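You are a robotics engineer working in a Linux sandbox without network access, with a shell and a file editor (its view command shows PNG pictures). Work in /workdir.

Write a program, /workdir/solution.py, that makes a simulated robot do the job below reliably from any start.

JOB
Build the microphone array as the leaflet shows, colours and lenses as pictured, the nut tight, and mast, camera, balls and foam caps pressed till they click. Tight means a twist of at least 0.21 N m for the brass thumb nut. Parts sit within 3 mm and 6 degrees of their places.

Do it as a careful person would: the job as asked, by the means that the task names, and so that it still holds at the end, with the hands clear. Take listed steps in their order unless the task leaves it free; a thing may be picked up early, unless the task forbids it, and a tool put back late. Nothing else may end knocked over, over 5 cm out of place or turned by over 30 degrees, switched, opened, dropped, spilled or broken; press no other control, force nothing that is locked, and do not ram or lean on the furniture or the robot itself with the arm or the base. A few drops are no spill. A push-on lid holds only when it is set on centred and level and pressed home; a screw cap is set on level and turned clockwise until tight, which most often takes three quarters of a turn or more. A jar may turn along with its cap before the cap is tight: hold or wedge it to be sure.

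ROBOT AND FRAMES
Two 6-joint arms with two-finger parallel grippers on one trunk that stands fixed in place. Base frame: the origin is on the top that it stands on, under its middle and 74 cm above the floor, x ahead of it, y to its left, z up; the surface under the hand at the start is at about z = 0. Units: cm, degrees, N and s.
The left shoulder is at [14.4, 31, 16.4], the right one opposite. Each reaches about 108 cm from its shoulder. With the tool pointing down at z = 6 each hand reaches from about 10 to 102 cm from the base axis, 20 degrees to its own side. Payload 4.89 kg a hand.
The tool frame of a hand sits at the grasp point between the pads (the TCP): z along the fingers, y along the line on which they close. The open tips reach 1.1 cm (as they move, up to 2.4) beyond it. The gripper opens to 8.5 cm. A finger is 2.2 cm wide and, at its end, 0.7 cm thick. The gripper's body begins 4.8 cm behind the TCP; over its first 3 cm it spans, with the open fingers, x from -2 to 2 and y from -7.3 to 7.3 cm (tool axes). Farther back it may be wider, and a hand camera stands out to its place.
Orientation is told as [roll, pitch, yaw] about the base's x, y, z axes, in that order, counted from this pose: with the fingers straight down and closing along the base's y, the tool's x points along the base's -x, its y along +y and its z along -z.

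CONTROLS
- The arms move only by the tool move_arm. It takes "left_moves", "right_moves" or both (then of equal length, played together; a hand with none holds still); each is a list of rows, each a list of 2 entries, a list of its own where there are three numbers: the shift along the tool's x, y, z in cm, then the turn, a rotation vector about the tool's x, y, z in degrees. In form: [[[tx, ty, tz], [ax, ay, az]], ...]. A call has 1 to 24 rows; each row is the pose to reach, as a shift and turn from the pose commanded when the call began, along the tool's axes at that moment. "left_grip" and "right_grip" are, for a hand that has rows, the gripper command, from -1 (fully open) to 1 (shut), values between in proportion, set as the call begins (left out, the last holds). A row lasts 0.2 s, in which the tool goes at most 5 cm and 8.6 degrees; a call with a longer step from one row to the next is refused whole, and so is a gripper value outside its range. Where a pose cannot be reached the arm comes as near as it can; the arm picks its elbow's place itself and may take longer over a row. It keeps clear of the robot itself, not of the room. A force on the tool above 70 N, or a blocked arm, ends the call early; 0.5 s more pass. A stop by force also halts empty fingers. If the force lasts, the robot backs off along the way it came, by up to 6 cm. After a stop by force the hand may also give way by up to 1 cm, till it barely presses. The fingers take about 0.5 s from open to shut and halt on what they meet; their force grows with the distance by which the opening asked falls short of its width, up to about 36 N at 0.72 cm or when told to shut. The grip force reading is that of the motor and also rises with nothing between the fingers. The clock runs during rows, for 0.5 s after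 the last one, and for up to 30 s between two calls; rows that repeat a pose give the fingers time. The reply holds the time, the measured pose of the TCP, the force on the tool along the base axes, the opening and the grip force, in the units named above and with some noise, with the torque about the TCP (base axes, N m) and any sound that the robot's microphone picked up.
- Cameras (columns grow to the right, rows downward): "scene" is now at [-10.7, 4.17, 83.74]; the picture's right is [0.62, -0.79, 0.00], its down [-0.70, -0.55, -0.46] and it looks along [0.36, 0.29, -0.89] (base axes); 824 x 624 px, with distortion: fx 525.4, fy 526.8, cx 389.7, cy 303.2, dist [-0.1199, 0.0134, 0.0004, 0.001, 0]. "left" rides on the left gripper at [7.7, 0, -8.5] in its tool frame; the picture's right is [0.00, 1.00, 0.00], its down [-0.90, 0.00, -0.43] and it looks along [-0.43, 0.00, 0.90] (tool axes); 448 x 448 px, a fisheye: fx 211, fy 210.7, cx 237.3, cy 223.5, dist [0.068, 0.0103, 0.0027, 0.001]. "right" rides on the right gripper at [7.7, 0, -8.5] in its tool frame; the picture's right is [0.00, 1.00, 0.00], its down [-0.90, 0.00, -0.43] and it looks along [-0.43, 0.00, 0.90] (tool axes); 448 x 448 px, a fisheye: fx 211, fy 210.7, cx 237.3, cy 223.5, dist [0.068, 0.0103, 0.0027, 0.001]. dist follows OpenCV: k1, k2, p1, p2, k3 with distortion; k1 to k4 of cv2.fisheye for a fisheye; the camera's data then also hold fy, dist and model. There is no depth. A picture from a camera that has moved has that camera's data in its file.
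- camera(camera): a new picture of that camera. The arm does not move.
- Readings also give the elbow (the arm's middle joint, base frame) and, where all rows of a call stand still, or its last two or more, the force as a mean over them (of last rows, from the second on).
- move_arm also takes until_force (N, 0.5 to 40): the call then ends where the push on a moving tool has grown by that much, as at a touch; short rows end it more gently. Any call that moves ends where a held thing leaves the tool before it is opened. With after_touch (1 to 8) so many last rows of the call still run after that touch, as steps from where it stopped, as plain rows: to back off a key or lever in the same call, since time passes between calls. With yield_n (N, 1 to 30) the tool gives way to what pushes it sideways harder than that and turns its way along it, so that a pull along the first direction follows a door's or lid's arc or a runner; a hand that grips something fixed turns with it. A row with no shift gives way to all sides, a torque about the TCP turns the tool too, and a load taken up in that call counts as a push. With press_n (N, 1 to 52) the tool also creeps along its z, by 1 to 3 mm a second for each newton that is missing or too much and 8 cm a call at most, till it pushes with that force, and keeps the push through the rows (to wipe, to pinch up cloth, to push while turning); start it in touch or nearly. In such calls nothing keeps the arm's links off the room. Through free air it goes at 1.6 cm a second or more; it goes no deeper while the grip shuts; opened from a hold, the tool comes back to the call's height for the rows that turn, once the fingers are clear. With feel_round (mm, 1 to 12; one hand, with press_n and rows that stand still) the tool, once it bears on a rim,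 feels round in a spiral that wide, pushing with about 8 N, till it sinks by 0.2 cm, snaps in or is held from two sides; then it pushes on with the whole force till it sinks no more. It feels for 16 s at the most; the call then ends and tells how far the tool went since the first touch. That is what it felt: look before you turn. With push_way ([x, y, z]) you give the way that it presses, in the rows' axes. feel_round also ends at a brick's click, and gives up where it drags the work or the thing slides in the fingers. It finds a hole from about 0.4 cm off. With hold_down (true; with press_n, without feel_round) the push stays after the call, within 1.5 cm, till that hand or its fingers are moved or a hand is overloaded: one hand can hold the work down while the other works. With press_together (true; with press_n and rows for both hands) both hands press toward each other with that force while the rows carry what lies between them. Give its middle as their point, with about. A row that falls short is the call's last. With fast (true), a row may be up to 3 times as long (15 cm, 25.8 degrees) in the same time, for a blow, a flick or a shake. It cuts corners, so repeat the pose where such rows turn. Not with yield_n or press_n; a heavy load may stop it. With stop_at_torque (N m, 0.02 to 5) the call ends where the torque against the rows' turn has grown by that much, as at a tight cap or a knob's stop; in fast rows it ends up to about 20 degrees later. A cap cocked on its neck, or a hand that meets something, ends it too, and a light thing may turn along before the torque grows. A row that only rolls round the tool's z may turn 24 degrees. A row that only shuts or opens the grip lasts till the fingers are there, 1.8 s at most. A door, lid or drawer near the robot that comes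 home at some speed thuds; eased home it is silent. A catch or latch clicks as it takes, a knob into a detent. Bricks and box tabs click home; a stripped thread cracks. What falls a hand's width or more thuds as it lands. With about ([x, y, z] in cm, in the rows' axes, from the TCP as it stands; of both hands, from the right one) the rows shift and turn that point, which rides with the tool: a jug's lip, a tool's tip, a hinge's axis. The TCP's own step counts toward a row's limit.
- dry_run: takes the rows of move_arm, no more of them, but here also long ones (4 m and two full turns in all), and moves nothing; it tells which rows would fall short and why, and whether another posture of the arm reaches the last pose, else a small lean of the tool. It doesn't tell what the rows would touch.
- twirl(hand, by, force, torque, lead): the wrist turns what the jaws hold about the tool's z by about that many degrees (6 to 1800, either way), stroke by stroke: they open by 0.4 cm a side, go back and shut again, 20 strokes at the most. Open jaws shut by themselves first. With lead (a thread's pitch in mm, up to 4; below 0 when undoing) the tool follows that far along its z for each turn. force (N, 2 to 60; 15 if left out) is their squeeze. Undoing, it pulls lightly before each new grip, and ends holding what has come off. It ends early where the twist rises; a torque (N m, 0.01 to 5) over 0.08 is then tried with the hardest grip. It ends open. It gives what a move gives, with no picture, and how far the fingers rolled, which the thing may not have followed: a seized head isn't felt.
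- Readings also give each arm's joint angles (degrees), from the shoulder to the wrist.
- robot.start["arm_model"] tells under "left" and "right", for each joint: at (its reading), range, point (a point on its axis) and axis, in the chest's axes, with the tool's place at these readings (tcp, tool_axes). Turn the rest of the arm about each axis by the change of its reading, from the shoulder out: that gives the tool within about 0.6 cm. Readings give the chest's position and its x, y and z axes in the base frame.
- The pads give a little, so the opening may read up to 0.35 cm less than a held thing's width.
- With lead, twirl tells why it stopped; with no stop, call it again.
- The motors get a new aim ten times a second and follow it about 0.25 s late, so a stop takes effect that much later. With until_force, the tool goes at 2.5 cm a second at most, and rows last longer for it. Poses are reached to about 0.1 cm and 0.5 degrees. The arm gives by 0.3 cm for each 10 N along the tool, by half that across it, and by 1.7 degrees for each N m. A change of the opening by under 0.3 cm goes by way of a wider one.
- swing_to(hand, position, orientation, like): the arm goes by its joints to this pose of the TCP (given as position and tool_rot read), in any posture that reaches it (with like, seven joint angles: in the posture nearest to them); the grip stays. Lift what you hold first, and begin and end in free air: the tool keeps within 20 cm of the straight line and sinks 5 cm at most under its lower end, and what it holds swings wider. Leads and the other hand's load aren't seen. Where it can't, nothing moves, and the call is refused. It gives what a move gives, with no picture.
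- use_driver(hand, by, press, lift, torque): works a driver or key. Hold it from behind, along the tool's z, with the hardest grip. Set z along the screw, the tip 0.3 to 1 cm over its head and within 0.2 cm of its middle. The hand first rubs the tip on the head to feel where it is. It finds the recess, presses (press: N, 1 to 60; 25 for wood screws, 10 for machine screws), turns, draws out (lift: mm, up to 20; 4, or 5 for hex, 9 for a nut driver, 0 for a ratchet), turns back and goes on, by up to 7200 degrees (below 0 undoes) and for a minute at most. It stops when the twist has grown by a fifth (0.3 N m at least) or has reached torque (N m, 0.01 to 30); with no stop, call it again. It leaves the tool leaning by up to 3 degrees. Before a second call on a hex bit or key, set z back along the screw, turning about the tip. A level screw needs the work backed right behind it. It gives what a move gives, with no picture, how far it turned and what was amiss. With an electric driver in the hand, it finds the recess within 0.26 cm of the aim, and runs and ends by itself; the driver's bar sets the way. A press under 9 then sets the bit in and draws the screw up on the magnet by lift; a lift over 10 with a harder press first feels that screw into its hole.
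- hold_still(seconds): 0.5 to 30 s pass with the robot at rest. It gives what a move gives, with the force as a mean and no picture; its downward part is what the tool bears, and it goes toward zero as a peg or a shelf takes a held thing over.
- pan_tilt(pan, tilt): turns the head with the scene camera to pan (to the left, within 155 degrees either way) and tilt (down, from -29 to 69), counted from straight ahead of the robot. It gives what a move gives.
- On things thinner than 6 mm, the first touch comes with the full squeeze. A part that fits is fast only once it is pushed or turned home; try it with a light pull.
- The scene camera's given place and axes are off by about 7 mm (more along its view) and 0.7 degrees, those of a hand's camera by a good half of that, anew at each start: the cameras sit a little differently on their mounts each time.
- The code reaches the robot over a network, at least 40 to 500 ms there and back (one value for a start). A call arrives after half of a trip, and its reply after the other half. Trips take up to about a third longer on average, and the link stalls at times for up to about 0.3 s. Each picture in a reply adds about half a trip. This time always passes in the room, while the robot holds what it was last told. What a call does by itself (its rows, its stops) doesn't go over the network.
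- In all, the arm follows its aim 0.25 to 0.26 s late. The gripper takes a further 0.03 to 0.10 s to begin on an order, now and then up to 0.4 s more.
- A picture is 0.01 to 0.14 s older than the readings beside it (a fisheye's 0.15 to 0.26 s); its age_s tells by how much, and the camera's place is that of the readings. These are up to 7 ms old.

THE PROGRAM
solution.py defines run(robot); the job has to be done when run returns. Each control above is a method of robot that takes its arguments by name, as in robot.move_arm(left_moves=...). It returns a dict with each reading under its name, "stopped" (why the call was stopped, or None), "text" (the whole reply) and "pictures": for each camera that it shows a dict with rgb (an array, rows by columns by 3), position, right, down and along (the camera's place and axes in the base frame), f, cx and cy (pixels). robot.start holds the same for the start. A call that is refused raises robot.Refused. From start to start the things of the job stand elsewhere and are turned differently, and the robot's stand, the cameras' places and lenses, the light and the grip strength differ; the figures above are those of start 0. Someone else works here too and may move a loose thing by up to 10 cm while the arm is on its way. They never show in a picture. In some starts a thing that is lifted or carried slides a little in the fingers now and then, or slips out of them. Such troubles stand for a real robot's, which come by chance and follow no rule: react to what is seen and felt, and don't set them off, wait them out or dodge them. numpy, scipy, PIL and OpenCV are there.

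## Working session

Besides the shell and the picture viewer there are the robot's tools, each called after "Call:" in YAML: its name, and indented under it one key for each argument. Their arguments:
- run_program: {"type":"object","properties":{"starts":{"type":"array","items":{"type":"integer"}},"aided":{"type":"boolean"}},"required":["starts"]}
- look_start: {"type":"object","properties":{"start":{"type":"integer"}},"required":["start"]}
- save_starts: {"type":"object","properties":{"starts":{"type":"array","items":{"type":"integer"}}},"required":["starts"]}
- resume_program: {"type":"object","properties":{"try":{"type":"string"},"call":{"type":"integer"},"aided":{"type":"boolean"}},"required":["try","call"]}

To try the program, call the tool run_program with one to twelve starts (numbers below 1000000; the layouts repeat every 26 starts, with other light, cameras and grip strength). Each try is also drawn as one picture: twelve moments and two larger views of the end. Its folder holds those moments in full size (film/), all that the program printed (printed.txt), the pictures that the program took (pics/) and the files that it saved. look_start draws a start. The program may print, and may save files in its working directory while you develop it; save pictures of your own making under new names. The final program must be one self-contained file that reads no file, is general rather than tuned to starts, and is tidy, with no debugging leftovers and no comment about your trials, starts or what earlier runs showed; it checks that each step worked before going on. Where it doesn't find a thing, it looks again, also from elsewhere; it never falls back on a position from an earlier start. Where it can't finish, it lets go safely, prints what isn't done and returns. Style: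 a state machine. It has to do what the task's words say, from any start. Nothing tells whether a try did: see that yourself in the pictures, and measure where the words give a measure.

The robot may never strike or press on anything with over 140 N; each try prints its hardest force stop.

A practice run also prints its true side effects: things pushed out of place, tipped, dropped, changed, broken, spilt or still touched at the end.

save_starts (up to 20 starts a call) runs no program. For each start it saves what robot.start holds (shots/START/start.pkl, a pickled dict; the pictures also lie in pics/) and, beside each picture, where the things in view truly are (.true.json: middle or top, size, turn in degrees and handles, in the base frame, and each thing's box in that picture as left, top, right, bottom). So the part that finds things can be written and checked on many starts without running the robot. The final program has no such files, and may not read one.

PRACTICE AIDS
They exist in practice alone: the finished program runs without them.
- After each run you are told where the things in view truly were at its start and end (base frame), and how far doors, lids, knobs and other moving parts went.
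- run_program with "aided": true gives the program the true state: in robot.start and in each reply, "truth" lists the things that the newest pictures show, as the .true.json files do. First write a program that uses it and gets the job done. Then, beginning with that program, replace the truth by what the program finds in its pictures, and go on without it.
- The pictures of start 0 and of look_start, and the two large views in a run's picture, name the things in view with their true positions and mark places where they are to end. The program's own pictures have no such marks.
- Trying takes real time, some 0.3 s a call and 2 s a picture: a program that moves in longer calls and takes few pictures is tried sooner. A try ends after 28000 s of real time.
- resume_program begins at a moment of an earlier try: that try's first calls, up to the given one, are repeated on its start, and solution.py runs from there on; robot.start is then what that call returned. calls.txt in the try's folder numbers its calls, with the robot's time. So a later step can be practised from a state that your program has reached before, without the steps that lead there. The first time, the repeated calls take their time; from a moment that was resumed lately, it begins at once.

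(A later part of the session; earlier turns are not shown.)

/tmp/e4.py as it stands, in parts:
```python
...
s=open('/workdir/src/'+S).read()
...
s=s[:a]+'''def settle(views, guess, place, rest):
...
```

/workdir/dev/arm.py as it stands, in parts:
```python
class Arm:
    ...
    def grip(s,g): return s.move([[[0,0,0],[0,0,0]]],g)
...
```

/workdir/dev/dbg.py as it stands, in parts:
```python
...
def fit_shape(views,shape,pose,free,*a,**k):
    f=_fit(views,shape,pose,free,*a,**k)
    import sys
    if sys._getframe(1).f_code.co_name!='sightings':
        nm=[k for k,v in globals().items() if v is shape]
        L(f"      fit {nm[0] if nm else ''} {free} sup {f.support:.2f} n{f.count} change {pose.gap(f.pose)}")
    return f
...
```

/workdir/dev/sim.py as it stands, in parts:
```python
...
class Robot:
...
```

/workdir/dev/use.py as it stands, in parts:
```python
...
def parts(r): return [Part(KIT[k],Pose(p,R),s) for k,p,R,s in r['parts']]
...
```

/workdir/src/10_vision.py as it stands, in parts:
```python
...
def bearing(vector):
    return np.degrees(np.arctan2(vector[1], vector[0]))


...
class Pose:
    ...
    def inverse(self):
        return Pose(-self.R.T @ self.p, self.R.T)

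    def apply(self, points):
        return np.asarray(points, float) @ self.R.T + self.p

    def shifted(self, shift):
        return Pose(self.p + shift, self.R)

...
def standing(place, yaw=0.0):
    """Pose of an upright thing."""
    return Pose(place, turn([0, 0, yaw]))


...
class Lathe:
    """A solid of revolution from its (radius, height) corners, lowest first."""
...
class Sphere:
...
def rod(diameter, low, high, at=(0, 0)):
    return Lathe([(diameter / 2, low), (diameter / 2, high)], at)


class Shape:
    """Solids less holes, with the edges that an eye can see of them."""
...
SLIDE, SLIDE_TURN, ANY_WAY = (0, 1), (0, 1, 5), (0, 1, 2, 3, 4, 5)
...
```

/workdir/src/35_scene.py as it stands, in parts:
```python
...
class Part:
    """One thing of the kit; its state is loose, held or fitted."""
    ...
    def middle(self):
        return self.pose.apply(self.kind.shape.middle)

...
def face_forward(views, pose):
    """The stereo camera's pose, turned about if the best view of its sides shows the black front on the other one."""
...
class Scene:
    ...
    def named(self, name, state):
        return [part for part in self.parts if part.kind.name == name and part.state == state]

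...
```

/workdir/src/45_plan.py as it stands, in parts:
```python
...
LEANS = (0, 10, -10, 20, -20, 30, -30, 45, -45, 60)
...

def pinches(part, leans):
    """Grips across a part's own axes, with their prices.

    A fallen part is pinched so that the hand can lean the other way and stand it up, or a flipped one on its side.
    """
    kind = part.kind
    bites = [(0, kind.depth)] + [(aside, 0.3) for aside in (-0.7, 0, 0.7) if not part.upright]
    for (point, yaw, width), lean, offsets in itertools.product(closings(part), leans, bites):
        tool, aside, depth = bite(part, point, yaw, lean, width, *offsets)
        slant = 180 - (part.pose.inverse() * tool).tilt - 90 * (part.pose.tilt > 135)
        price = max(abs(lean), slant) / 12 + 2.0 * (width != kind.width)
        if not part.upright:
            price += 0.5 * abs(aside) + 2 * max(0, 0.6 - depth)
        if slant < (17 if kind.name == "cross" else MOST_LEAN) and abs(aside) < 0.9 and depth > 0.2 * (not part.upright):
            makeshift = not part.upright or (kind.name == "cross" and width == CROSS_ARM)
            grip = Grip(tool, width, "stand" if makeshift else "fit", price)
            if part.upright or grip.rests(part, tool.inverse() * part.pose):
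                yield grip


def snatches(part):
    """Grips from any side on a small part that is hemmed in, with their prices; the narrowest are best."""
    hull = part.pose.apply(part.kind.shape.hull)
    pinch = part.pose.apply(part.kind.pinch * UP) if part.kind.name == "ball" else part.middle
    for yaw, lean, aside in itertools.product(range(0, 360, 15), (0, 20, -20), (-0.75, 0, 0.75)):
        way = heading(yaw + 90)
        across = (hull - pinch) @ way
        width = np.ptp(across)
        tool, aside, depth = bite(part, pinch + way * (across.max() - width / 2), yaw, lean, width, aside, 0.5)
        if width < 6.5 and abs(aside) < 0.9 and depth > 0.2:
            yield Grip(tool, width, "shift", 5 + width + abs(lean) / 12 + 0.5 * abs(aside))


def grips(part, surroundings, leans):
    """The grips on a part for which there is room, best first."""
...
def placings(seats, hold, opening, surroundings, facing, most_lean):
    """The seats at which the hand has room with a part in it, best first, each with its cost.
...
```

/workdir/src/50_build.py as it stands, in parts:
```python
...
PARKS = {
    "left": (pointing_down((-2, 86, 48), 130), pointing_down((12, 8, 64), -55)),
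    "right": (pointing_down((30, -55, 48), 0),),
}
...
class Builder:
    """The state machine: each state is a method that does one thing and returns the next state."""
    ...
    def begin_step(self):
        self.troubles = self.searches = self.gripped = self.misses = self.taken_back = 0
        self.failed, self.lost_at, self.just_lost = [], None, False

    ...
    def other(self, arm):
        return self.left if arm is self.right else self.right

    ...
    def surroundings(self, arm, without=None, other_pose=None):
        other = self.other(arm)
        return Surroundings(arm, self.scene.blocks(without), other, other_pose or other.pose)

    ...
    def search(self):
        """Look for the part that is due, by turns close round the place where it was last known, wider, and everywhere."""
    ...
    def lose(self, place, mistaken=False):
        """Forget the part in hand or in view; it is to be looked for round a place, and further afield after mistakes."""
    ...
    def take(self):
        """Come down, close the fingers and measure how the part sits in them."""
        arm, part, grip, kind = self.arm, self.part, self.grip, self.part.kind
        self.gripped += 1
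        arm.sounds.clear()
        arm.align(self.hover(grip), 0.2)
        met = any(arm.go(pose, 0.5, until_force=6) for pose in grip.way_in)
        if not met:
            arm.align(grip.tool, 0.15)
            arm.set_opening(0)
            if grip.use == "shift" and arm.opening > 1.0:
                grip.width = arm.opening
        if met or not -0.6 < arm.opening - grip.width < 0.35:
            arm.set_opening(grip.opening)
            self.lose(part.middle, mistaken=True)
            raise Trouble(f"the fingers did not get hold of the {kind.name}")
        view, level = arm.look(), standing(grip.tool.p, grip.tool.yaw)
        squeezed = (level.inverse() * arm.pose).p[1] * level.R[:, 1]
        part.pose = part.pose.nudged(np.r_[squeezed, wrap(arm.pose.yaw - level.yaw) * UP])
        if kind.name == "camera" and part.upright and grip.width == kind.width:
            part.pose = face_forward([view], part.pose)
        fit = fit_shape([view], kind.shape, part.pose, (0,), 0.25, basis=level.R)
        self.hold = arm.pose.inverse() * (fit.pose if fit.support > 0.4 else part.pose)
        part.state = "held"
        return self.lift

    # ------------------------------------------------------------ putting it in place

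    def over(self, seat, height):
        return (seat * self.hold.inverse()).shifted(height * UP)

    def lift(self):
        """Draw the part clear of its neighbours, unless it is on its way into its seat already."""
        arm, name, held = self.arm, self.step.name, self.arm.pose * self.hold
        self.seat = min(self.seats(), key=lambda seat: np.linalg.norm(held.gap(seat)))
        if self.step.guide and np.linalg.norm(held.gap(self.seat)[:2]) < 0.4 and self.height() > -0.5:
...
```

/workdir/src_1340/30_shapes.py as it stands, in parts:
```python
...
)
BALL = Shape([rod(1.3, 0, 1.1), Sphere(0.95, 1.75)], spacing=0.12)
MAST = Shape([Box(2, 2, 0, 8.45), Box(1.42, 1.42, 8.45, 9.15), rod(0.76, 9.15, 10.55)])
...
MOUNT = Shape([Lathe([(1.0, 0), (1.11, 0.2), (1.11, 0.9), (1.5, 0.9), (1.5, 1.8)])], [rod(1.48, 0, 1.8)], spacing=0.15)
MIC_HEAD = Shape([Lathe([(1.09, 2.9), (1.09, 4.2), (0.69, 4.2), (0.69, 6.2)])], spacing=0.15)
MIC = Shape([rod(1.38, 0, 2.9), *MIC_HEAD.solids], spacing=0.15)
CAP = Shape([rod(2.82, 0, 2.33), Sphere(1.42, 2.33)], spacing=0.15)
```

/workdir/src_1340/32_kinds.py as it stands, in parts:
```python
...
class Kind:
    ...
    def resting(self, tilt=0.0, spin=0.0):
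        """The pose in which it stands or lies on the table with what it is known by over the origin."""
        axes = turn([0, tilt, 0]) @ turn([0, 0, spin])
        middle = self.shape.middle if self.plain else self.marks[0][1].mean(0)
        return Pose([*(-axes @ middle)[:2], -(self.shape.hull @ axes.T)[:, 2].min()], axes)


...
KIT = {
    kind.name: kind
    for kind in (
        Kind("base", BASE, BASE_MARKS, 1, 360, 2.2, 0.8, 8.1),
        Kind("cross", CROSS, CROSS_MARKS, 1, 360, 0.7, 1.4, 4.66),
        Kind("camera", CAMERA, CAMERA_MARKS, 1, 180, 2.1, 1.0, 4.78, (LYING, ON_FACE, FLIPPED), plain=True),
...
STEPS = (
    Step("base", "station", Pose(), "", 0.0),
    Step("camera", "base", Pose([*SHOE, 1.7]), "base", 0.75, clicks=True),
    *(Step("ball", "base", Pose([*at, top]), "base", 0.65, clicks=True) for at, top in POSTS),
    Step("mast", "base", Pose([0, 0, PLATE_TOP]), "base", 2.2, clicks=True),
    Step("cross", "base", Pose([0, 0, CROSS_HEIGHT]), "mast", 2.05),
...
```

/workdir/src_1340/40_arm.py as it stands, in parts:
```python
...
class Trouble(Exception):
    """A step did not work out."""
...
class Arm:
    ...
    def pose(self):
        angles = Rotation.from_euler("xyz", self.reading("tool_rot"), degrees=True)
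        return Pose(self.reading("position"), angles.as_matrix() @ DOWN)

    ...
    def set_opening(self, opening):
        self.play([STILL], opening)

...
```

View /workdir/m.png

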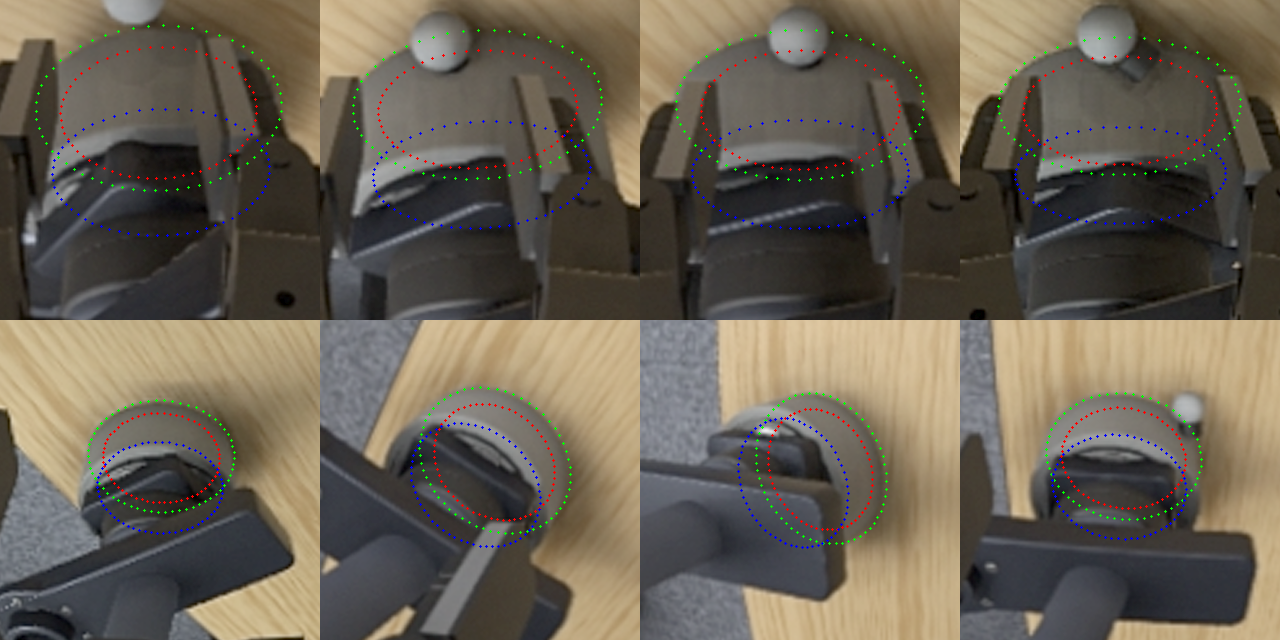

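```bash
cd /workdir && cp -r src src_042 && cat > /tmp/e.py <<'E'
from dev.ed import sub
sub('45_plan.py', '''def pinches(part, leans):''', '''def most_aside(kind):
    """How far off the middle of the pads a kind may be gripped; a ball is easily squeezed out at their edge."""
    return 0.6 if kind.name == "ball" else 0.9


def pinches(part, leans):''')
sub('45_plan.py', '''    kind = part.kind
    bites = [(0, kind.depth)] + [(aside, 0.3) for aside in (-0.7, 0, 0.7) if not part.upright]''', '''    kind, limit = part.kind, most_aside(part.kind)
    bites = [(0, kind.depth)] + [(side * (limit - 0.2), 0.3) for side in (-1, 0, 1) if not part.upright]''')
sub('45_plan.py', '''and abs(aside) < 0.9 and depth > 0.2 * (not part.upright):''', '''and abs(aside) < limit and depth > 0.2 * (not part.upright):''')
sub('45_plan.py', '''    hull = part.pose.apply(part.kind.shape.hull)
    pinch =''', '''    hull, limit = part.pose.apply(part.kind.shape.hull), most_aside(part.kind)
    pinch =''')
sub('45_plan.py', '''(0, 20, -20), (-0.75, 0, 0.75)):''', '''(0, 20, -20), (0.15 - limit, 0, limit - 0.15)):''')
sub('45_plan.py', '''if width < 6.5 and abs(aside) < 0.9 and''', '''if width < 6.5 and abs(aside) < limit and''')
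E
PYTHONPATH=$PYTHONPATH:/workdir python3 /tmp/e.py; sed -n 1,60p dev/sim.py; cat dev/use.py | head -20
```

```text
from dev.use import *
import dev.use as U, io, contextlib
S=pickle.load(open('dev/scenes.pkl','rb'))
class Robot:
    class Refused(Exception): pass
    def __init__(s):
        s.P={'left':pointing_down([39.9,51,33.8]),'right':pointing_down([38.4,6,31.7])}; s.w={'left':8.5,'right':8.5}; s.n=0; s.rows=0; s.log=[]
        s.start={**s.rep(),'arm_model':{'left':{'point':[[6,42,0]]},'right':{'point':[[6,-42,0]]}},'chest position':[0,0,16.4]}
    def rep(s,text='',stopped=None):
        r={'text':text,'stopped':stopped}; s.n+=1
        for h,P in s.P.items():
            r[h+'_position']=P.p.copy(); r[h+'_tool_rot']=Rotation.from_matrix(P.R@DOWN).as_euler('xyz',degrees=True); r[h+'_grip_width']=s.w[h]; r[h+'_contact_force']=[0,0,0]; r[h+'_moment']=[0,0,0]; r[h+'_finger_force']=30
        return r
    def move_arm(s,**k):
        h='left' if 'left_moves' in k else 'right'; rows=np.array(k[h+'_moves']); s.rows+=len(rows)
        d=np.diff(np.r_[np.zeros((1,2,3)),rows],axis=0); assert len(rows)<=24 and np.linalg.norm(d[:,0],axis=1).max()<5 and np.linalg.norm(d[:,1],axis=1).max()<8.6,d
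        s.P[h]=s.P[h]*Pose().nudged(rows[-1].ravel())
        if h+'_grip' in k: s.w[h]=s.b.grip.width if k[h+'_grip']>0.99 else (1-k[h+'_grip'])*4.25
        if 'until_force' in k and s.b.hold is not None:
            z=(s.P[h]*s.b.hold).p[2]-s.b.seat.p[2]
            if z<0: s.P[h]=s.P[h].shifted(-z*UP); return s.rep('heard: snap','touch')
        return s.rep()
    def dry_run(s,**k): s.n+=1; return {'text':'every row'}
    def hold_still(s,**k): return s.rep()
    def twirl(s,**k): return {**s.rep('','torque asked'),'fingers rolled':2160}
U.fit_shape=lambda v,sh,pose,*a,**k: Fit(pose,1,100)
U.find_slide=lambda v,sh,pose,*a: pose
U.tone_share=lambda *a,**k:1.0
U.face_forward=lambda v,p:p
U.calibrate=lambda v,m:(m,0.01)
class FV:
    eye=np.array([0,0,30.])
    def remount(s,m): pass
U.Arm.look=lambda s:FV()
def job(n,verbose=False,edit=None):
    r=Robot(); b=r.b=Builder(r); sc=b.scene; t=time.time(); out=[]
    def leaf(v): sc.leaflet=[Block(Pose(p,R),h,rr) for p,R,h,rr in S[n][1]]; return True
    def chart(v): sc.free_table=S[n][2 if sc.parts else 3]
    def review(v,*a,**k):
        if not sc.parts:
            sc.parts=[Part(KIT[k],Pose(p,R)) for k,p,R in S[n][0]]; sc.place_rack()
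            if edit: edit(sc)
    sc.find_leaflet,sc.chart_table,sc.review=leaf,chart,review
    tk=b.take
    def take():
        lean=round(180-b.grip.tool.tilt)
        if lean or (b.target!='seat') or b.grip.cost>2.5: out.append('%s%s l%d c%.1f%s'%(b.step.name[:5],b.arm.side[0].upper(),lean,b.grip.cost,' RELAY'*(b.target!='seat')))
        return tk()
    b.take=take
    sd=b.set_down
    def set_down():
        if (b.target!='seat'): out.append('set %s'%b.seat.p[:2].round())
        return sd()
    b.set_down=set_down
    f=io.StringIO()
    with contextlib.redirect_stdout(f): b.run()
    print(n,'%.0fs'%(time.time()-t),r.n,'calls',r.rows,'rows',b.station.p[:2].round(),'edge',round(sc.aside[0].pose.p[1]+40),' | '.join(out),f.getvalue()[:300].replace('\n','; '),flush=True)
if __name__=='__main__':
    import multiprocessing as mp
    mp.Pool(2).map(job,[int(a) for a in sys.argv[1:]] or range(26),1)
import sys,glob,pickle,json,time
sys.path.insert(0,'/workdir')
for f in sorted(glob.glob('/workdir/src/*.py')): exec(compile(open(f).read(),f,'exec'))
from dev.show import mont
np.set_printoptions(precision=2,suppress=True,linewidth=200)
def oldviews(run,idx,mount=np.zeros(6)):
    log=pickle.load(open(glob.glob(f'/workdir/runs/{run:03d}_*/log.pkl')[0],'rb'))
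    if idx is None: idx=range(len(log))
    return [View(log[i][2],mount,Pose(*log[i][3]),log[i][4]) for i in idx]
def overlay(v,items,centre=None,r=45,size=448,g=0.7,flip=False,screens=()):
    if centre is None:
        sh,po=items[0]; centre=po.apply((sh.hull.min(0)+sh.hull.max(0))/2)
    c=v.project(centre); k=size/(2*r)
    M=np.array([[k,0,size/2-k*c[0]],[0,k,size/2-k*c[1]]])
    im=cv2.warpAffine(np.ascontiguousarray(v.picture['rgb']),M,(size,size),flags=cv2.INTER_CUBIC)
    im=(255*(im/255.)**g).astype(np.uint8)
    for sh,po in items:
        pr=Probes(v,sh,po,2,screens)
        for u in pr.pixels@M[:,:2].T+M[:,2]: cv2.circle(im,(int(u[0]*4),int(u[1]*4)),5,(255,0,0),-1,cv2.LINE_AA,2)
    return im[::-1,::-1] if flip else im
```

```bash
cd /workdir && cat > /tmp/e.py <<'E'
from dev.ed import sub
sub('30_shapes.py','''BALL = Shape([rod(1.3, 0, 1.1), Sphere(0.95, 1.75)], spacing=0.12)''','''BALL_HEAD = Shape([Sphere(0.95, 1.75)], spacing=0.12)
BALL = Shape([rod(1.3, 0, 1.1), *BALL_HEAD.solids], spacing=0.12)''')
sub('30_shapes.py','''MIC_HEAD = Shape([Lathe([(1.09, 2.9), (1.09, 4.2), (0.69, 4.2), (0.69, 6.2)])], spacing=0.15)
MIC = Shape([rod(1.38, 0, 2.9), *MIC_HEAD.solids], spacing=0.15)''','''MIC = Shape([rod(1.38, 0, 2.9), Lathe([(1.09, 2.9), (1.09, 4.2), (0.69, 4.2), (0.69, 6.2)])], spacing=0.15)''')
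sub('50_build.py','''        if kind.name == "camera" and part.upright and grip.width == kind.width:
            part.pose = face_forward([view], part.pose)
''','''        if kind.name == "camera" and part.upright and grip.width == kind.width:
            part.pose = face_forward([view], part.pose)
        if kind.name == "ball" and not part.upright and self.rolled_to_edge(view):
            arm.set_opening(grip.opening)
            self.lose(part.middle)
            raise Trouble("the ball has rolled to the edge of the pads")
''')
sub('50_build.py','''    # ------------------------------------------------------------ putting it in place
''','''    def rolled_to_edge(self, view):
        """Whether the ball between the fingers is too near the edge of the pads to be lifted."""
        fit = fit_shape([view], BALL_HEAD, self.part.pose, SLIDE, 0.8)
        aside = (self.arm.pose.inverse() * fit.pose).apply(BALL_HEAD.middle)[0]
        return fit.support > 0.6 and abs(aside) > most_aside(self.part.kind) + 0.25

    # ------------------------------------------------------------ putting it in place
''')
E
PYTHONPATH=$PYTHONPATH:/workdir python3 /tmp/e.py; grep -n MIC_HEAD src/*.py dev/dbg.py; cat > /tmp/a.py <<'E'
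from dev.tidy import *
t=TV('042_start173')
v=t(412,1.8)
for dx,dy in ((0,0),(-.2,-.1),(0.3,0)):
    rest=KIT['ball'].resting(80,0); p=rest.shifted(np.r_[(np.array([4.06+dx,4.81+dy,0])-rest.apply(BALL_HEAD.middle))[:2],0])
    f=fit_shape([v],BALL_HEAD,p,SLIDE,0.8); print(f.support,(v.tool.inverse()*f.pose).apply(BALL_HEAD.middle))
from dev.sim import Robot
r=Robot(); b=Builder(r)
def ball(x,y,tilt,yaw):
    rest=standing((0,0,0),yaw)*KIT['ball'].resting(tilt,0); return Part(KIT['ball'],rest.shifted(np.r_[(np.array([x,y,0])-rest.apply(BALL_HEAD.middle))[:2],0]))
for part in (ball(2.8,5.0,180,0),ball(4.06,4.81,80,95),ball(4.06,4.81,180,0),ball(4.7,4.7,80,45),ball(30,0,80,45),ball(30,0,180,45)):
    for arm in (b.left,b.right):
        g=grips(part,b.surroundings(arm,part,PARKS[b.other(arm).side][0]),LEANS)
        print(part.middle,arm.side,len(g),[(x.use,round(x.cost,1),round(x.tool.yaw),round(180-x.tool.tilt),round(x.width,1),(x.tool.inverse()*part.pose).apply(BALL_HEAD.middle)) for x in g[:2]])
E
OMP_NUM_THREADS=1 PYTHONPATH=$PYTHONPATH:/workdir python3 /tmp/a.py
```

```text
0.8148148148148148 [-1.   -0.03  2.14]
0.8148148148148148 [-1.01 -0.03  2.14]
0.8148148148148148 [-1.01 -0.03  2.14]
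[2.8  5.   1.35] left 0 []
[2.8  5.   1.35] right 1 [('shift', np.float64(11.8), -120, 20, np.float64(1.9), array([-0.38,  0.  ,  2.13]))]
[4.09 4.42 0.88] left 4 [('shift', np.float64(11.2), -135, 20, np.float64(2.7), array([-0.38, -0.4 ,  2.09])), ('shift', np.float64(11.5), -135, 20, np.float64(2.7), array([ 0.02, -0.4 ,  1.94]))]
[4.09 4.42 0.88] right 5 [('shift', np.float64(11.0), -135, 20, np.float64(2.7), array([-0.38, -0.4 ,  2.09])), ('shift', np.float64(11.3), -135, 20, np.float64(2.7), array([ 0.02, -0.4 ,  1.94]))]
[4.06 4.81 1.35] left 3 [('shift', np.float64(10.7), -135, 20, np.float64(1.9), array([-0.38,  0.  ,  2.13])), ('shift', np.float64(11.3), -150, 20, np.float64(1.9), array([-0.38,  0.  ,  2.13]))]
[4.06 4.81 1.35] right 10 [('stand', np.float64(6.1), 45, 45, 1.8, array([-0.4 , -0.  ,  2.14])), ('stand', np.float64(6.7), 45, 60, 1.8, array([-0.4 , -0.  ,  2.14]))]
[4.42 4.42 0.88] left 9 [('stand', np.float64(7.3), -135, 20, 1.8, array([-0.  ,  0.  ,  2.14])), ('stand', np.float64(7.3), -135, 20, 1.8, array([-0.4 ,  0.  ,  2.14]))]
[4.42 4.42 0.88] right 10 [('stand', np.float64(5.1), 45, 45, 1.8, array([-0.4 , -0.  ,  2.14])), ('stand', np.float64(6.1), 45, 60, 1.8, array([-0.4 , -0.  ,  2.14]))]
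[29.72 -0.28  0.88] left 10 [('stand', np.float64(4.6), -135, 30, 1.8, array([0.55, 0.  , 1.84])), ('stand', np.float64(4.7), -135, 45, 1.8, array([0.4 , 0.  , 2.14]))]
[29.72 -0.28  0.88] right 209 [('stand', np.float64(4.6), 45, 45, 1.8, array([-0.4 , -0.  ,  2.14])), ('stand', np.float64(5.9), 45, 60, 1.8, array([-0.4 , -0.  ,  2.14]))]
[30.   -0.    1.35] left 105 [('stand', np.float64(4.6), -105, 45, 1.8, array([-0.4 ,  0.  ,  2.14])), ('stand', np.float64(4.6), -120, 45, 1.8, array([-0.4 ,  0.  ,  2.14]))]
[30.   -0.    1.35] right 105 [('stand', np.float64(4.6), -30, 45, 1.8, array([-0.4 , -0.  ,  2.14])), ('stand', np.float64(4.6), 15, 45, 1.8, array([ 0.4 , -0.  ,  2.14]))]
```

```bash
cd /workdir && cat > dev/t70.py <<'E'
from dev.sim import *
U.STEPS=U.STEPS[:5]
def go(a):
    n,tilt=a
    def edit(sc):
        for i,p in enumerate(sc.named('ball','loose')): p.pose=standing([*p.pose.p[:2],0],100*i+37*n)*KIT['ball'].resting(tilt,0)
    go.keep=[]
    lose=Builder.lose
    def keep(s,place,mistaken=False): s.hold=None; s.part.state='loose'
    Builder.lose=keep; Builder.search=lambda s: (setattr(s,'searches',s.searches+1), s.choose if s.searches<7 else None)[1]
    job(n,edit=edit)
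import multiprocessing as mp
mp.Pool(2).map(go,[(0,80),(3,180),(17,80),(17,180),(8,80),(12,80)],1)
E
OMP_NUM_THREADS=1 timeout 400 python3 -m dev.t70
```

```text
0 43s 206 calls 1244 rows [49. -3.] edge -33 ballR l30 c4.7 RELAY | set [33. -1.] | ballR l45 c5.0 RELAY | set [13.  5.] | ballR l0 c7.2 RELAY | set [28. -5.] | ballR l30 c5.5 RELAY | set [25. -7.] 
17 23s 195 calls 1221 rows [57. -3.] edge -33 ballR l30 c4.5 RELAY | set [41. -1.] | ballR l45 c5.6 RELAY | set [ 5. 18.] | ballR l45 c6.2 RELAY | set [38. -1.] 
3 136s 277 calls 1619 rows [52. -2.] edge -34 ballR l45 c4.6 RELAY | set [ 4. 22.] | ballR l45 c4.8 RELAY | set [34. -5.] | ballR l45 c5.0 RELAY | set [ 40. -16.] | ballL l45 c5.3 RELAY | set [ 50. -19.] | ballR l10 c0.9 | ballR l0 c7.0 RELAY | set [ 4. 22.] | ballR l0 c7.0 RELAY | set [ 4. 22.] | ballR l0 c7.0 RELAY | set [ 4. 22.] | ballR l0 c7.0 RELAY | set [ 4. 22.] | ballR l0 c7.0 RELAY | set [ 4. 22.] | ballR l0 c7.0 RELAY | set [ 4. 22.] | ballR l0 c7.0 RELAY | set [ 4. 22.] Not done: fitting the ball, fitting the ball; 
8 51s 204 calls 1228 rows [47.  0.] edge -30 ballR l45 c4.7 RELAY | set [-1. 18.] | ballR l30 c5.3 RELAY | set [27. -9.] | ballR l0 c7.9 RELAY | set [25. -5.] | ballR l30 c4.5 RELAY | set [29. -4.] 
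17 125s 202 calls 1232 rows [57. -3.] edge -33 ballR l45 c4.7 RELAY | set [41. -1.] | ballR l45 c4.7 RELAY | set [29. -3.] | ballR l45 c4.8 RELAY | set [17.  6.] | ballR l0 c7.0 RELAY | set [41. -1.] | ballR l0 c7.0 RELAY | set [41. -1.] | ballR l0 c7.0 RELAY | set [41. -1.] | ballR l0 c7.0 RELAY | set [41. -1.] Not done: fitting the ball, fitting the ball, fitting the ball; 
12 40s 196 calls 1205 rows [47. -3.] edge -34 ballR l30 c4.6 RELAY | set [ 41. -20.] | ballR l45 c5.1 RELAY | set [ 4. 18.] | ballR l20 c5.6 RELAY | set [13.  1.] 
```

```bash
cd /workdir && cat > /tmp/a.py <<'E'
from dev.sim import *
r=Robot(); b=Builder(r)
for lim in (0.9,0.6):
  U.most_aside=lambda kind: lim
  for tilt in (80,90):
    out=[]
    for yaw in range(0,360,45):
        part=Part(KIT['ball'],standing((35,-2,0),yaw)*KIT['ball'].resting(tilt,0))
        arm=b.right; S_=b.surroundings(arm,part,PARKS['left'][0])
        U.snatches=lambda p: []
        g=grips(part,S_,LEANS); out.append(len(g))
    print(lim,tilt,out,[(round(180-x.tool.tilt),(x.tool.inverse()*part.pose).apply(BALL_HEAD.middle)) for x in pinches(part,LEANS)][:8])
E
OMP_NUM_THREADS=1 PYTHONPATH=$PYTHONPATH:/workdir python3 /tmp/a.py
```

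```text
0.9 80 [10, 3, 10, 10, 10, 7, 10, 10] [(45, array([-0.7 , -0.  ,  2.14])), (60, array([-0.8 , -0.  ,  1.35])), (60, array([-0.7 , -0.  ,  2.14])), (20, array([0.35, 0.  , 1.86])), (20, array([-0.  ,  0.  ,  2.14])), (20, array([-0.67,  0.  ,  2.23])), (30, array([0.55, 0.  , 1.84])), (30, array([0.7 , 0.  , 2.14]))]
0.9 90 [4, 2, 4, 4, 4, 2, 4, 4] [(45, array([-0.7 , -0.  ,  2.14])), (60, array([-0.7 , -0.  ,  2.14])), (30, array([0.  , 0.  , 2.15])), (45, array([0.7 , 0.  , 2.14]))]
0.6 80 [10, 2, 10, 10, 10, 8, 10, 10] [(45, array([-0.4 , -0.  ,  2.14])), (60, array([-0.4 , -0.  ,  2.14])), (20, array([0.35, 0.  , 1.86])), (20, array([0.4 , 0.  , 2.14])), (20, array([-0.  ,  0.  ,  2.14])), (20, array([-0.4 ,  0.  ,  2.14])), (30, array([0.55, 0.  , 1.84])), (30, array([0.4 , 0.  , 2.14]))]
0.6 90 [5, 2, 5, 5, 5, 3, 5, 5] [(45, array([-0.4 , -0.  ,  2.14])), (60, array([-0.4 , -0.  ,  2.14])), (30, array([0.4 , 0.  , 2.14])), (30, array([0.  , 0.  , 2.15])), (45, array([0.4 , 0.  , 2.14]))]
```

```bash
cd /workdir && cat > /tmp/a.py <<'E'
from dev.sim import *
U.STEPS=U.STEPS[:3]
def edit(sc):
    bs=sc.named('ball','loose')
    for p in bs[1:]: sc.parts.remove(p)
    bs[0].pose=standing([35,-1,0],17*37)*KIT['ball'].resting(180,0)
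SETTLE=int(sys.argv[1])
def keep(s,place,mistaken=False):
    s.hold=None; s.part.state='loose'
    if SETTLE and s.part.lying: s.part.pose=standing([*s.part.middle[:2],0],bearing(s.part.pose.R[:,2]))*KIT['ball'].resting(80,0)
    g=grips(s.part,s.surroundings(s.arm,s.part),LEANS)
    print(s.part.pose.tilt,s.part.bottom,bearing(s.part.pose.R[:,2]),[(x.use,round(x.cost,1),round(180-x.tool.tilt),len(s.placings(x,x.tool.inverse()*s.part.pose,'table'))) for x in g if x.use=='stand'],len(list(pinches(s.part,LEANS))),file=sys.stderr)
Builder.lose=keep; Builder.search=lambda s: (setattr(s,'searches',s.searches+1), s.choose if s.searches<2 else None)[1]
job(17,edit=edit)
E
for i in 0 1; do OMP_NUM_THREADS=1 PYTHONPATH=$PYTHONPATH:/workdir python3 /tmp/a.py $i & done; wait
```

```text
17 17s 137 calls 901 rows [48.  0.] edge -33 ballR l45 c4.7 RELAY | set [32. -5.] | ballR l0 c7.0 RELAY | set [32. -5.] Not done: fitting the ball; 
17 20s 152 calls 995 rows [48.  0.] edge -33 ballR l45 c4.7 RELAY | set [32. -5.] | ballR l45 c4.7 RELAY | set [30. -4.] 
89.99999999999999 0.3766053197341457 119.99999999999999 [] 0
80.0 0.0 119.99999999999999 [('stand', np.float64(4.7), 45, 21), ('stand', np.float64(4.9), 30, 23), ('stand', np.float64(5.3), 30, 23), ('stand', np.float64(5.4), 30, 23), ('stand', np.float64(5.7), 20, 17), ('stand', np.float64(6.0), 20, 19), ('stand', np.float64(6.2), 20, 17), ('stand', np.float64(6.2), 20, 19), ('stand', np.float64(7.6), 60, 34)] 10
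89.99999999999999 0.0 120.00000000000001 [] 0
```

```bash
cd /workdir && cat dev/drop.py mk.sh; cat runs/042_start173/pics/000_scene.json | head -c 200
```

```text
_PLAN={}
_B_STARTS=[(25.7,42.0),(27.8,40.5),(25.9,41.4),(21.8,40.0),(29.8,40.6)]
_init=Builder.__init__
def _init2(self,robot):
    _init(self,robot)
    c=[t['centre'] for t in robot.start['truth'] if 'base' in t['name']]
    grpB=bool(c) and any(abs(c[0][0]-x)+abs(c[0][1]-y)<0.25 for x,y in _B_STARTS)
    rng=np.random.default_rng(int(1000*abs(robot.start['left_position'][0]))+_SEED)
    for k in (_DROP_B if grpB else _DROP_A): _PLAN[k]=rng.uniform(0.1,0.7)
    if grpB: self.steps=self.steps[:_LAST_B]
    L('   drop plan',_PLAN)
Builder.__init__=_init2
_travel=Builder.travel
def _travel2(self,arm,goal,opening=None,onward=()):
    name=self.step.name if self.steps else ''
    if self.hold is None or self._state!='carry' or name not in _PLAN or self.target!='seat': return _travel(self,arm,goal,opening,onward)
    legs=self.surroundings(arm).route(goal,arm.opening,self.load(arm),4.2)
    if legs is None or not arm.can_follow([p for leg in legs for p in leg],onward): return False
    share=_PLAN.pop(name); k=max(range(len(legs)),key=lambda i:np.linalg.norm((legs[i][0].p-legs[i][-1].p)[:2]))
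    for leg in legs[:k]: arm.follow(leg)
    n=max(1,int(share*len(legs[k]))); arm.follow(legs[k][:n])
    L('   !!! DROP at',arm.pose.p)
    rows=[arm.row(p) for p in legs[k][n:n+2]] or [STILL]
    arm.play(rows,min(8.5,arm.opening+1.2)); arm.set_opening(0)
    raise Trouble('dropped on purpose')
Builder.travel=_travel2
_review=Scene.review
def _review2(self,views):
    before=set(self.parts); _review(self,views)
    if before:
        for p in self.parts:
            if p not in before: L('   !!! found',p.kind.name,ps(p.pose),_truth(_B[0].arm,p,p.pose))
Scene.review=_review2
_SEED=0; _LAST_B=8; _DROP_B=['camera','ball','mast','cross']; _DROP_A=['nut','mount','red microphone','cap']; _LIMIT=3900
#!/bin/bash
cd /workdir; cat src/*.py dev/dbg.py "$@" > solution.py; python3 -m py_compile solution.py
{"position": [16.24, 131.28, 45.56], "right": [-0.9952, -0.0982, 0.0], "down": [-0.0367, 0.3722, -0.9274], "along": [0.0911, -0.923, -0.374], "f": 789.0, "cx": 389.7, "cy": 303.2, "fy": 791.2, "dist":
```

```bash
cd /workdir && printf '\nSTEPS=STEPS[:5]\n' > dev/five.py && ./mk.sh dev/five.py
```

```text
(no output)
```

Call:
run_program:
  starts: [173,157]
  aided: true

```text
start 173: the program ran to its end; ended at 511 s after 337 calls; force stops 0; side effects: none; picture: runs/043_start173/film.png
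truly, at the start (base frame, cm): array base middle [23.1, 42.0, 3.4], turned -85.0 degrees; white cross middle [26.0, 60.0, 0.4], turned 0.0 degrees; rubber mount middle [25.1, 30.5, 0.9], turned -104.0 degrees; red pencil microphone middle [35.4, 21.5, 3.7], turned -89.0 degrees; rubber mount middle [14.1, 23.7, 0.9], turned -76.0 degrees; yellow pencil microphone middle [35.3, 31.9, 3.7], turned -89.0 degrees; rubber mount middle [29.1, 17.8, 0.9], turned -85.0 degrees; green pencil microphone middle [35.5, 16.3, 3.7], turned -89.0 degrees; rubber mount middle [13.8, 15.1, 0.9], turned -126.0 degrees; blue pencil microphone middle [35.3, 26.7, 3.7], turned -89.0 degrees; square mast middle [15.2, 66.5, 5.3], turned -90.0 degrees; brass thumb nut middle [14.8, 72.6, 0.8], turned -61.0 degrees; stereo camera middle [34.6, 73.3, 1.7], turned -117.0 degrees; round foam cap middle [22.9, 24.8, 1.9], turned -90.0 degrees; round foam cap middle [11.0, 31.5, 1.9], turned -125.0 degrees; round foam cap middle [25.4, 12.1, 1.9], turned -85.0 degrees
truly, at the end (base frame, cm): array base middle [56.0, -3.7, 3.4], turned -90.0 degrees; white cross middle [26.0, 60.0, 0.4], turned 0.0 degrees; rubber mount middle [25.1, 30.5, 0.9], turned -104.0 degrees; red pencil microphone middle [35.4, 21.5, 3.7], turned -89.0 degrees; rubber mount middle [14.1, 23.7, 0.9], turned -76.0 degrees; yellow pencil microphone middle [35.3, 31.9, 3.7], turned -89.0 degrees; rubber mount middle [29.1, 17.8, 0.9], turned -85.0 degrees; green pencil microphone middle [35.5, 16.3, 3.7], turned -89.0 degrees; rubber mount middle [13.8, 15.1, 0.9], turned -126.0 degrees; blue pencil microphone middle [35.3, 26.7, 3.7], turned -89.0 degrees; square mast middle [15.2, 66.5, 5.3], turned -90.0 degrees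; brass thumb nut middle [14.8, 72.6, 0.8], turned -61.0 degrees; stereo camera middle [50.5, -3.7, 3.4], turned -90.0 degrees; round foam cap middle [22.9, 24.8, 1.9], turned -90.0 degrees; round foam cap middle [11.0, 31.5, 1.9], turned -125.0 degrees; round foam cap middle [25.4, 12.1, 1.9], turned -85.0 degrees
take: the fingers did not get hold of the base
take: the fingers did not get hold of the base
carry: the right arm stopped short: stopped in row 9 (right hand): the held thing left the tool; the commanded pose is now the measured one

start 157: the program ran to its end; ended at 557 s after 369 calls; force stops 0; side effects: none; picture: runs/043_start157/film.png
truly, at the start (base frame, cm): array base middle [22.7, 42.1, 3.4], turned -92.0 degrees; white cross middle [28.7, 59.7, 0.4], turned 0.0 degrees; rubber mount middle [26.4, 25.1, 0.9], turned -91.0 degrees; red pencil microphone middle [35.2, 20.9, 3.7], turned -91.0 degrees; rubber mount middle [25.1, 30.3, 0.9], turned -102.0 degrees; yellow pencil microphone middle [35.5, 31.3, 3.7], turned -91.0 degrees; rubber mount middle [28.9, 19.8, 0.9], turned -61.0 degrees; green pencil microphone middle [35.1, 15.7, 3.7], turned -91.0 degrees; rubber mount middle [25.2, 8.0, 0.9], turned -64.0 degrees; blue pencil microphone middle [35.3, 26.1, 3.7], turned -91.0 degrees; square mast middle [21.7, 76.0, 5.3], turned -70.0 degrees; brass thumb nut middle [28.2, 72.4, 0.8], turned -93.0 degrees; stereo camera middle [42.0, 64.6, 1.7], turned -121.0 degrees; round foam cap middle [14.5, 26.4, 1.9], turned -77.0 degrees; round foam cap middle [20.9, 23.9, 1.9], turned -78.0 degrees; round foam cap middle [26.6, 14.1, 1.9], turned -63.0 degrees
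truly, at the end (base frame, cm): array base middle [49.3, -1.4, 3.4], turned -90.0 degrees; white cross middle [28.7, 59.7, 0.4], turned 0.0 degrees; rubber mount middle [26.4, 25.1, 0.9], turned -91.0 degrees; red pencil microphone middle [35.2, 20.9, 3.7], turned -91.0 degrees; rubber mount middle [25.1, 30.3, 0.9], turned -102.0 degrees; yellow pencil microphone middle [35.5, 31.3, 3.7], turned -91.0 degrees; rubber mount middle [28.9, 19.8, 0.9], turned -61.0 degrees; green pencil microphone middle [35.1, 15.7, 3.7], turned -91.0 degrees; rubber mount middle [25.2, 8.0, 0.9], turned -64.0 degrees; blue pencil microphone middle [35.3, 26.1, 3.7], turned -91.0 degrees; square mast middle [21.7, 76.0, 5.3], turned -70.0 degrees; stereo camera middle [43.8, -1.4, 3.4], turned -90.0 degrees; round foam cap middle [14.5, 26.4, 1.9], turned -77.0 degrees; round foam cap middle [20.9, 23.9, 1.9], turned -78.0 degrees; round foam cap middle [26.6, 14.1, 1.9], turned -63.0 degrees; round foam cap middle [6.4, 15.7, 1.9], turned -101.0 degrees
take: the fingers did not get hold of the base
carry: the right arm stopped short: stopped in row 9 (right hand): the held thing left the tool; the commanded pose is now the measured one
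sight: things near the ball have moved
```

```bash
cd /workdir && cat src/*.py > solution.py; ./lg.sh 043_start173 600; ./lg.sh 043_start157 700; for r in 043_start173 043_start157 040_start106 040_start33; do grep -B5 "get hold of the base" runs/$r/log.txt | grep "move\|grip" | cut -c1-210; echo; done; grep -h "grip .*open 8.5" runs/043_*/log.txt
```

```text
        c126 move {'right_moves': 1} t181.9 [25.46, 42.39, 10.42] [0.2, -0.1, 95.7] F [-0.4, 0.6, -0.3] w 8.52 0.1 M [-0.04, -0.01, 0.01] 
        c127 move {'until_force': 6, 'right_moves': 12} t184.3 [25.34, 42.37, 6.92] [0.2, 0.0, 95.7] F [0.5, -0.8, 0.9] w 8.52 0.1 M [0.02, -0.02, 0.02] ['stopped in row 9 (right hand): the force on the tool ch
        c128 move {'right_moves': 1, 'right_grip': -1.0} t185.2 [25.31, 42.38, 6.96] [0.2, 0.0, 95.7] F [-0.7, 0.8, 0.1] w 8.52 0.5 M [0.01, -0.04, 0.01] 
        c149 move {'right_moves': 1} t217.7 [25.41, 42.36, 10.39] [-0.2, -0.1, 95.9] F [-0.2, -0.3, -0.5] w 8.52 0.1 M [0.02, -0.03, 0.0] 
        c150 move {'until_force': 6, 'right_moves': 12} t220.7 [25.5, 42.27, 5.34] [-0.1, -0.1, 95.8] F [0.1, -0.9, 0.2] w 8.52 0.1 M [-0.01, 0.0, 0.0] 
        c151 move {'until_force': 6, 'right_moves': 7} t223.0 [25.34, 42.3, 2.83] [0.2, 0.2, 95.3] F [1.1, 0.2, 0.5] w 8.52 0.0 M [0.0, 0.04, 0.03] ['stopped in row 7 (right hand): the force on the tool changed
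        c152 move {'right_moves': 1, 'right_grip': -1.0} t223.9 [25.32, 42.3, 2.84] [0.1, 0.2, 95.3] F [3.2, 0.6, -0.7] w 8.52 0.8 M [0.02, -0.01, 0.02] 

        c127 move {'until_force': 6, 'right_moves': 12} t175.2 [24.99, 41.98, 5.2] [-0.3, -0.1, 88.6] F [0.5, 0.3, 0.2] w 8.51 0.0 M [0.0, 0.0, -0.01] 
        c128 move {'until_force': 6, 'right_moves': 7} t177.0 [24.93, 42.03, 3.61] [-0.3, -0.1, 88.6] F [0.5, 0.7, -0.3] w 8.51 0.2 M [-0.01, 0.01, -0.02] ['stopped in row 6 (right hand): the force on the tool 
        c129 move {'right_moves': 1, 'right_grip': -1.0} t177.8 [24.94, 41.96, 3.62] [-0.3, -0.1, 88.6] F [1.4, 1.1, -0.2] w 8.51 0.8 M [-0.01, -0.04, 0.02] 

        c124 move {'right_moves': 1} t193.6 [29.22, 37.88, 10.36] [-0.1, -0.2, 4.5] F [-0.1, 0.6, 0.5] w 8.51 0.0 M [0.0, 0.03, 0.0] 
        c125 move {'until_force': 6, 'right_moves': 12} t196.9 [29.26, 37.96, 5.54] [0.1, 0.1, 4.9] F [1.4, -1.3, -0.3] w 8.51 0.3 M [-0.04, -0.01, 0.01] ['stopped in row 12 (right hand): the force on the tool 
        c126 move {'right_moves': 1, 'right_grip': -1.0} t197.8 [29.25, 37.97, 5.55] [0.0, 0.1, 4.9] F [-0.4, -0.4, 0.9] w 8.51 0.2 M [0.01, -0.03, 0.01] 

        c126 move {'until_force': 6, 'right_moves': 12} t193.4 [24.73, 41.9, 5.42] [0.1, 0.2, -9.3] F [-0.2, 0.7, -0.1] w 8.52 0.0 M [0.0, 0.02, 0.0] 
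        c127 move {'until_force': 6, 'right_moves': 7} t195.1 [24.83, 42.0, 4.39] [0.0, -0.1, -9.6] F [0.0, -1.4, -0.1] w 8.52 0.8 M [0.0, 0.01, 0.0] ['stopped in row 5 (right hand): the force on the tool chang
        c128 move {'right_moves': 1, 'right_grip': -1.0} t196.0 [24.83, 42.0, 4.4] [0.1, -0.1, -9.7] F [0.8, 0.5, 0.6] w 8.52 0.5 M [0.0, -0.01, 0.0] 

      grip [25.03 41.95  2.67] y88.4 t180.0 cost 0.34 open 8.5 target seat part [22.58 42.02  0.  ] y-91.6 t0.0
      grip [25.   41.97  2.67] y88.6 t180.0 cost 0.30 open 8.5 target seat part [22.55 42.04  0.  ] y-91.4 t0.0
      grip [25.44 42.23  2.67] y95.4 t180.0 cost 0.38 open 8.5 target seat part [23. 42.  0.] y-84.6 t0.0
      grip [25.4  42.3   2.67] y95.6 t180.0 cost 0.36 open 8.5 target seat part [22.96 42.06  0.  ] y-84.4 t0.0
      grip [25.43 42.29  2.67] y95.5 t180.0 cost 0.15 open 8.5 target seat part [22.99 42.06  0.  ] y-84.5 t0.0
      grip [28.95 39.78  2.67] y4.4 t180.0 cost 0.18 open 8.5 target seat part [28.76 42.23  0.  ] y-85.6 t0.0
Traceback (most recent call last):
  File "<stdin>", line 26, in <module>
TypeError: 'NoneType' object is not subscriptable
Traceback (most recent call last):
  File "<stdin>", line 26, in <module>
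TypeError: 'NoneType' object is not subscriptable
```

```bash
cd /workdir && cat > /tmp/a.py <<'E'
import glob,re,numpy as np
A=lambda s:np.array([float(x) for x in s.replace(',',' ').split()])
R=[]
for f in sorted(glob.glob('runs/0[34]*/log.txt')):
    L=open(f).read().split('\n'); g=None
    for i,l in enumerate(L):
        m=re.search(r'grip \[(.*?)\] y\S+ t180.0 .*open 8.5 .*part \[(.*?)\] y(\S+)',l)
        if m: g,p=A(m[1]),A(m[2]); u=(g-p)[:2]; u/=np.linalg.norm(u); post=round((np.degrees(np.arctan2(u[1],u[0]))-float(m[3]))/90)%4
        if l.startswith('take [base]') and g is not None:
            for k in L[i+1:i+9]:
                m=re.search(r't[\d.]+ \[(.*?)\] \[.*?\] F \[(.*?)\] w (\S+)',k)
                if m and 'stopped in' in k: print(f[5:18],post,'TOUCH z',A(m[1])[2]); break
                if m and ' hold ' in k: R.append((post,A(m[2])[:2]@u,float(m[3]))); break
R=np.array(R)
for p in range(3): print(p,R[R[:,0]==p,1].round(1),R[R[:,0]==p,2].mean().round(2))
E
python3 /tmp/a.py 2>&1 | tail -30
```

```text
033_start30/l 0 TOUCH z 4.73
036_start34/l 0 TOUCH z 3.13
036_start47/l 0 TOUCH z 5.55
038_start33/l 2 TOUCH z 4.32
040_start106/ 0 TOUCH z 5.54
040_start146/ 0 TOUCH z 2.68
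040_start33/l 2 TOUCH z 4.39
043_start157/ 1 TOUCH z 3.61
043_start173/ 1 TOUCH z 6.92
043_start173/ 1 TOUCH z 2.83
0 [ 5.4 -1.5  7.4  9.6  8.3  4.1  7.7 -4.7  8.1 -1.5 -5.5  7.   6.6  7.2
  4.4  3.1 -4.4  9.   2.9  4.4  2.1  5.7 -6.3  6.8  0.5] 8.12
1 [ 2.2  2.3 -2.2  6.   1.1 -5.1  2.1  3.9  2.8  3.7  4.5  0.1  5.2 -4.5
 -2.4  5.2  5.1  2.6] 8.12
2 [-7.4 -5.8 -1.3  3.  -5.6 -1.9 -1.1 -5.9] 8.12
```

```bash
cd /workdir && cat src/*.py > solution.py && python3 -c "import solution" && awk 'length>126{print FNR": "length}' solution.py; diff solution_041.py solution.py; md5sum solution.py
```

```text
603c603,604
< BALL = Shape([rod(1.3, 0, 1.1), Sphere(0.95, 1.75)], spacing=0.12)
---
> BALL_HEAD = Shape([Sphere(0.95, 1.75)], spacing=0.12)
> BALL = Shape([rod(1.3, 0, 1.1), *BALL_HEAD.solids], spacing=0.12)
613,614c614
< MIC_HEAD = Shape([Lathe([(1.09, 2.9), (1.09, 4.2), (0.69, 4.2), (0.69, 6.2)])], spacing=0.15)
< MIC = Shape([rod(1.38, 0, 2.9), *MIC_HEAD.solids], spacing=0.15)
---
> MIC = Shape([rod(1.38, 0, 2.9), Lathe([(1.09, 2.9), (1.09, 4.2), (0.69, 4.2), (0.69, 6.2)])], spacing=0.15)
1457a1458,1462
> def most_aside(kind):
>     """How far off the middle of the pads a kind may be gripped; a ball is easily squeezed out at their edge."""
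>     return 0.6 if kind.name == "ball" else 0.9
> 
> 
1463,1464c1468,1469
<     kind = part.kind
<     bites = [(0, kind.depth)] + [(aside, 0.3) for aside in (-0.7, 0, 0.7) if not part.upright]
---
>     kind, limit = part.kind, most_aside(part.kind)
>     bites = [(0, kind.depth)] + [(side * (limit - 0.2), 0.3) for side in (-1, 0, 1) if not part.upright]
1471c1476
<         if slant < (17 if kind.name == "cross" else MOST_LEAN) and abs(aside) < 0.9 and depth > 0.2 * (not part.upright):
---
>         if slant < (17 if kind.name == "cross" else MOST_LEAN) and abs(aside) < limit and depth > 0.2 * (not part.upright):
1480c1485
<     hull = part.pose.apply(part.kind.shape.hull)
---
>     hull, limit = part.pose.apply(part.kind.shape.hull), most_aside(part.kind)
1482c1487
<     for yaw, lean, aside in itertools.product(range(0, 360, 15), (0, 20, -20), (-0.75, 0, 0.75)):
---
>     for yaw, lean, aside in itertools.product(range(0, 360, 15), (0, 20, -20), (0.15 - limit, 0, limit - 0.15)):
1487c1492
<         if width < 6.5 and abs(aside) < 0.9 and depth > 0.2:
---
>         if width < 6.5 and abs(aside) < limit and depth > 0.2:
1933a1939,1942
>         if kind.name == "ball" and not part.upright and self.rolled_to_edge(view):
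>             arm.set_opening(grip.opening)
>             self.lose(part.middle)
>             raise Trouble("the ball has rolled to the edge of the pads")
1937a1947,1952
> 
>     def rolled_to_edge(self, view):
>         """Whether the ball between the fingers is too near the edge of the pads to be lifted."""
>         fit = fit_shape([view], BALL_HEAD, self.part.pose, SLIDE, 0.8)
>         aside = (self.arm.pose.inverse() * fit.pose).apply(BALL_HEAD.middle)[0]
>         return fit.support > 0.6 and abs(aside) > most_aside(self.part.kind) + 0.25
9cd308401425cabdf6fdc2e97d17e42a  solution.py
```

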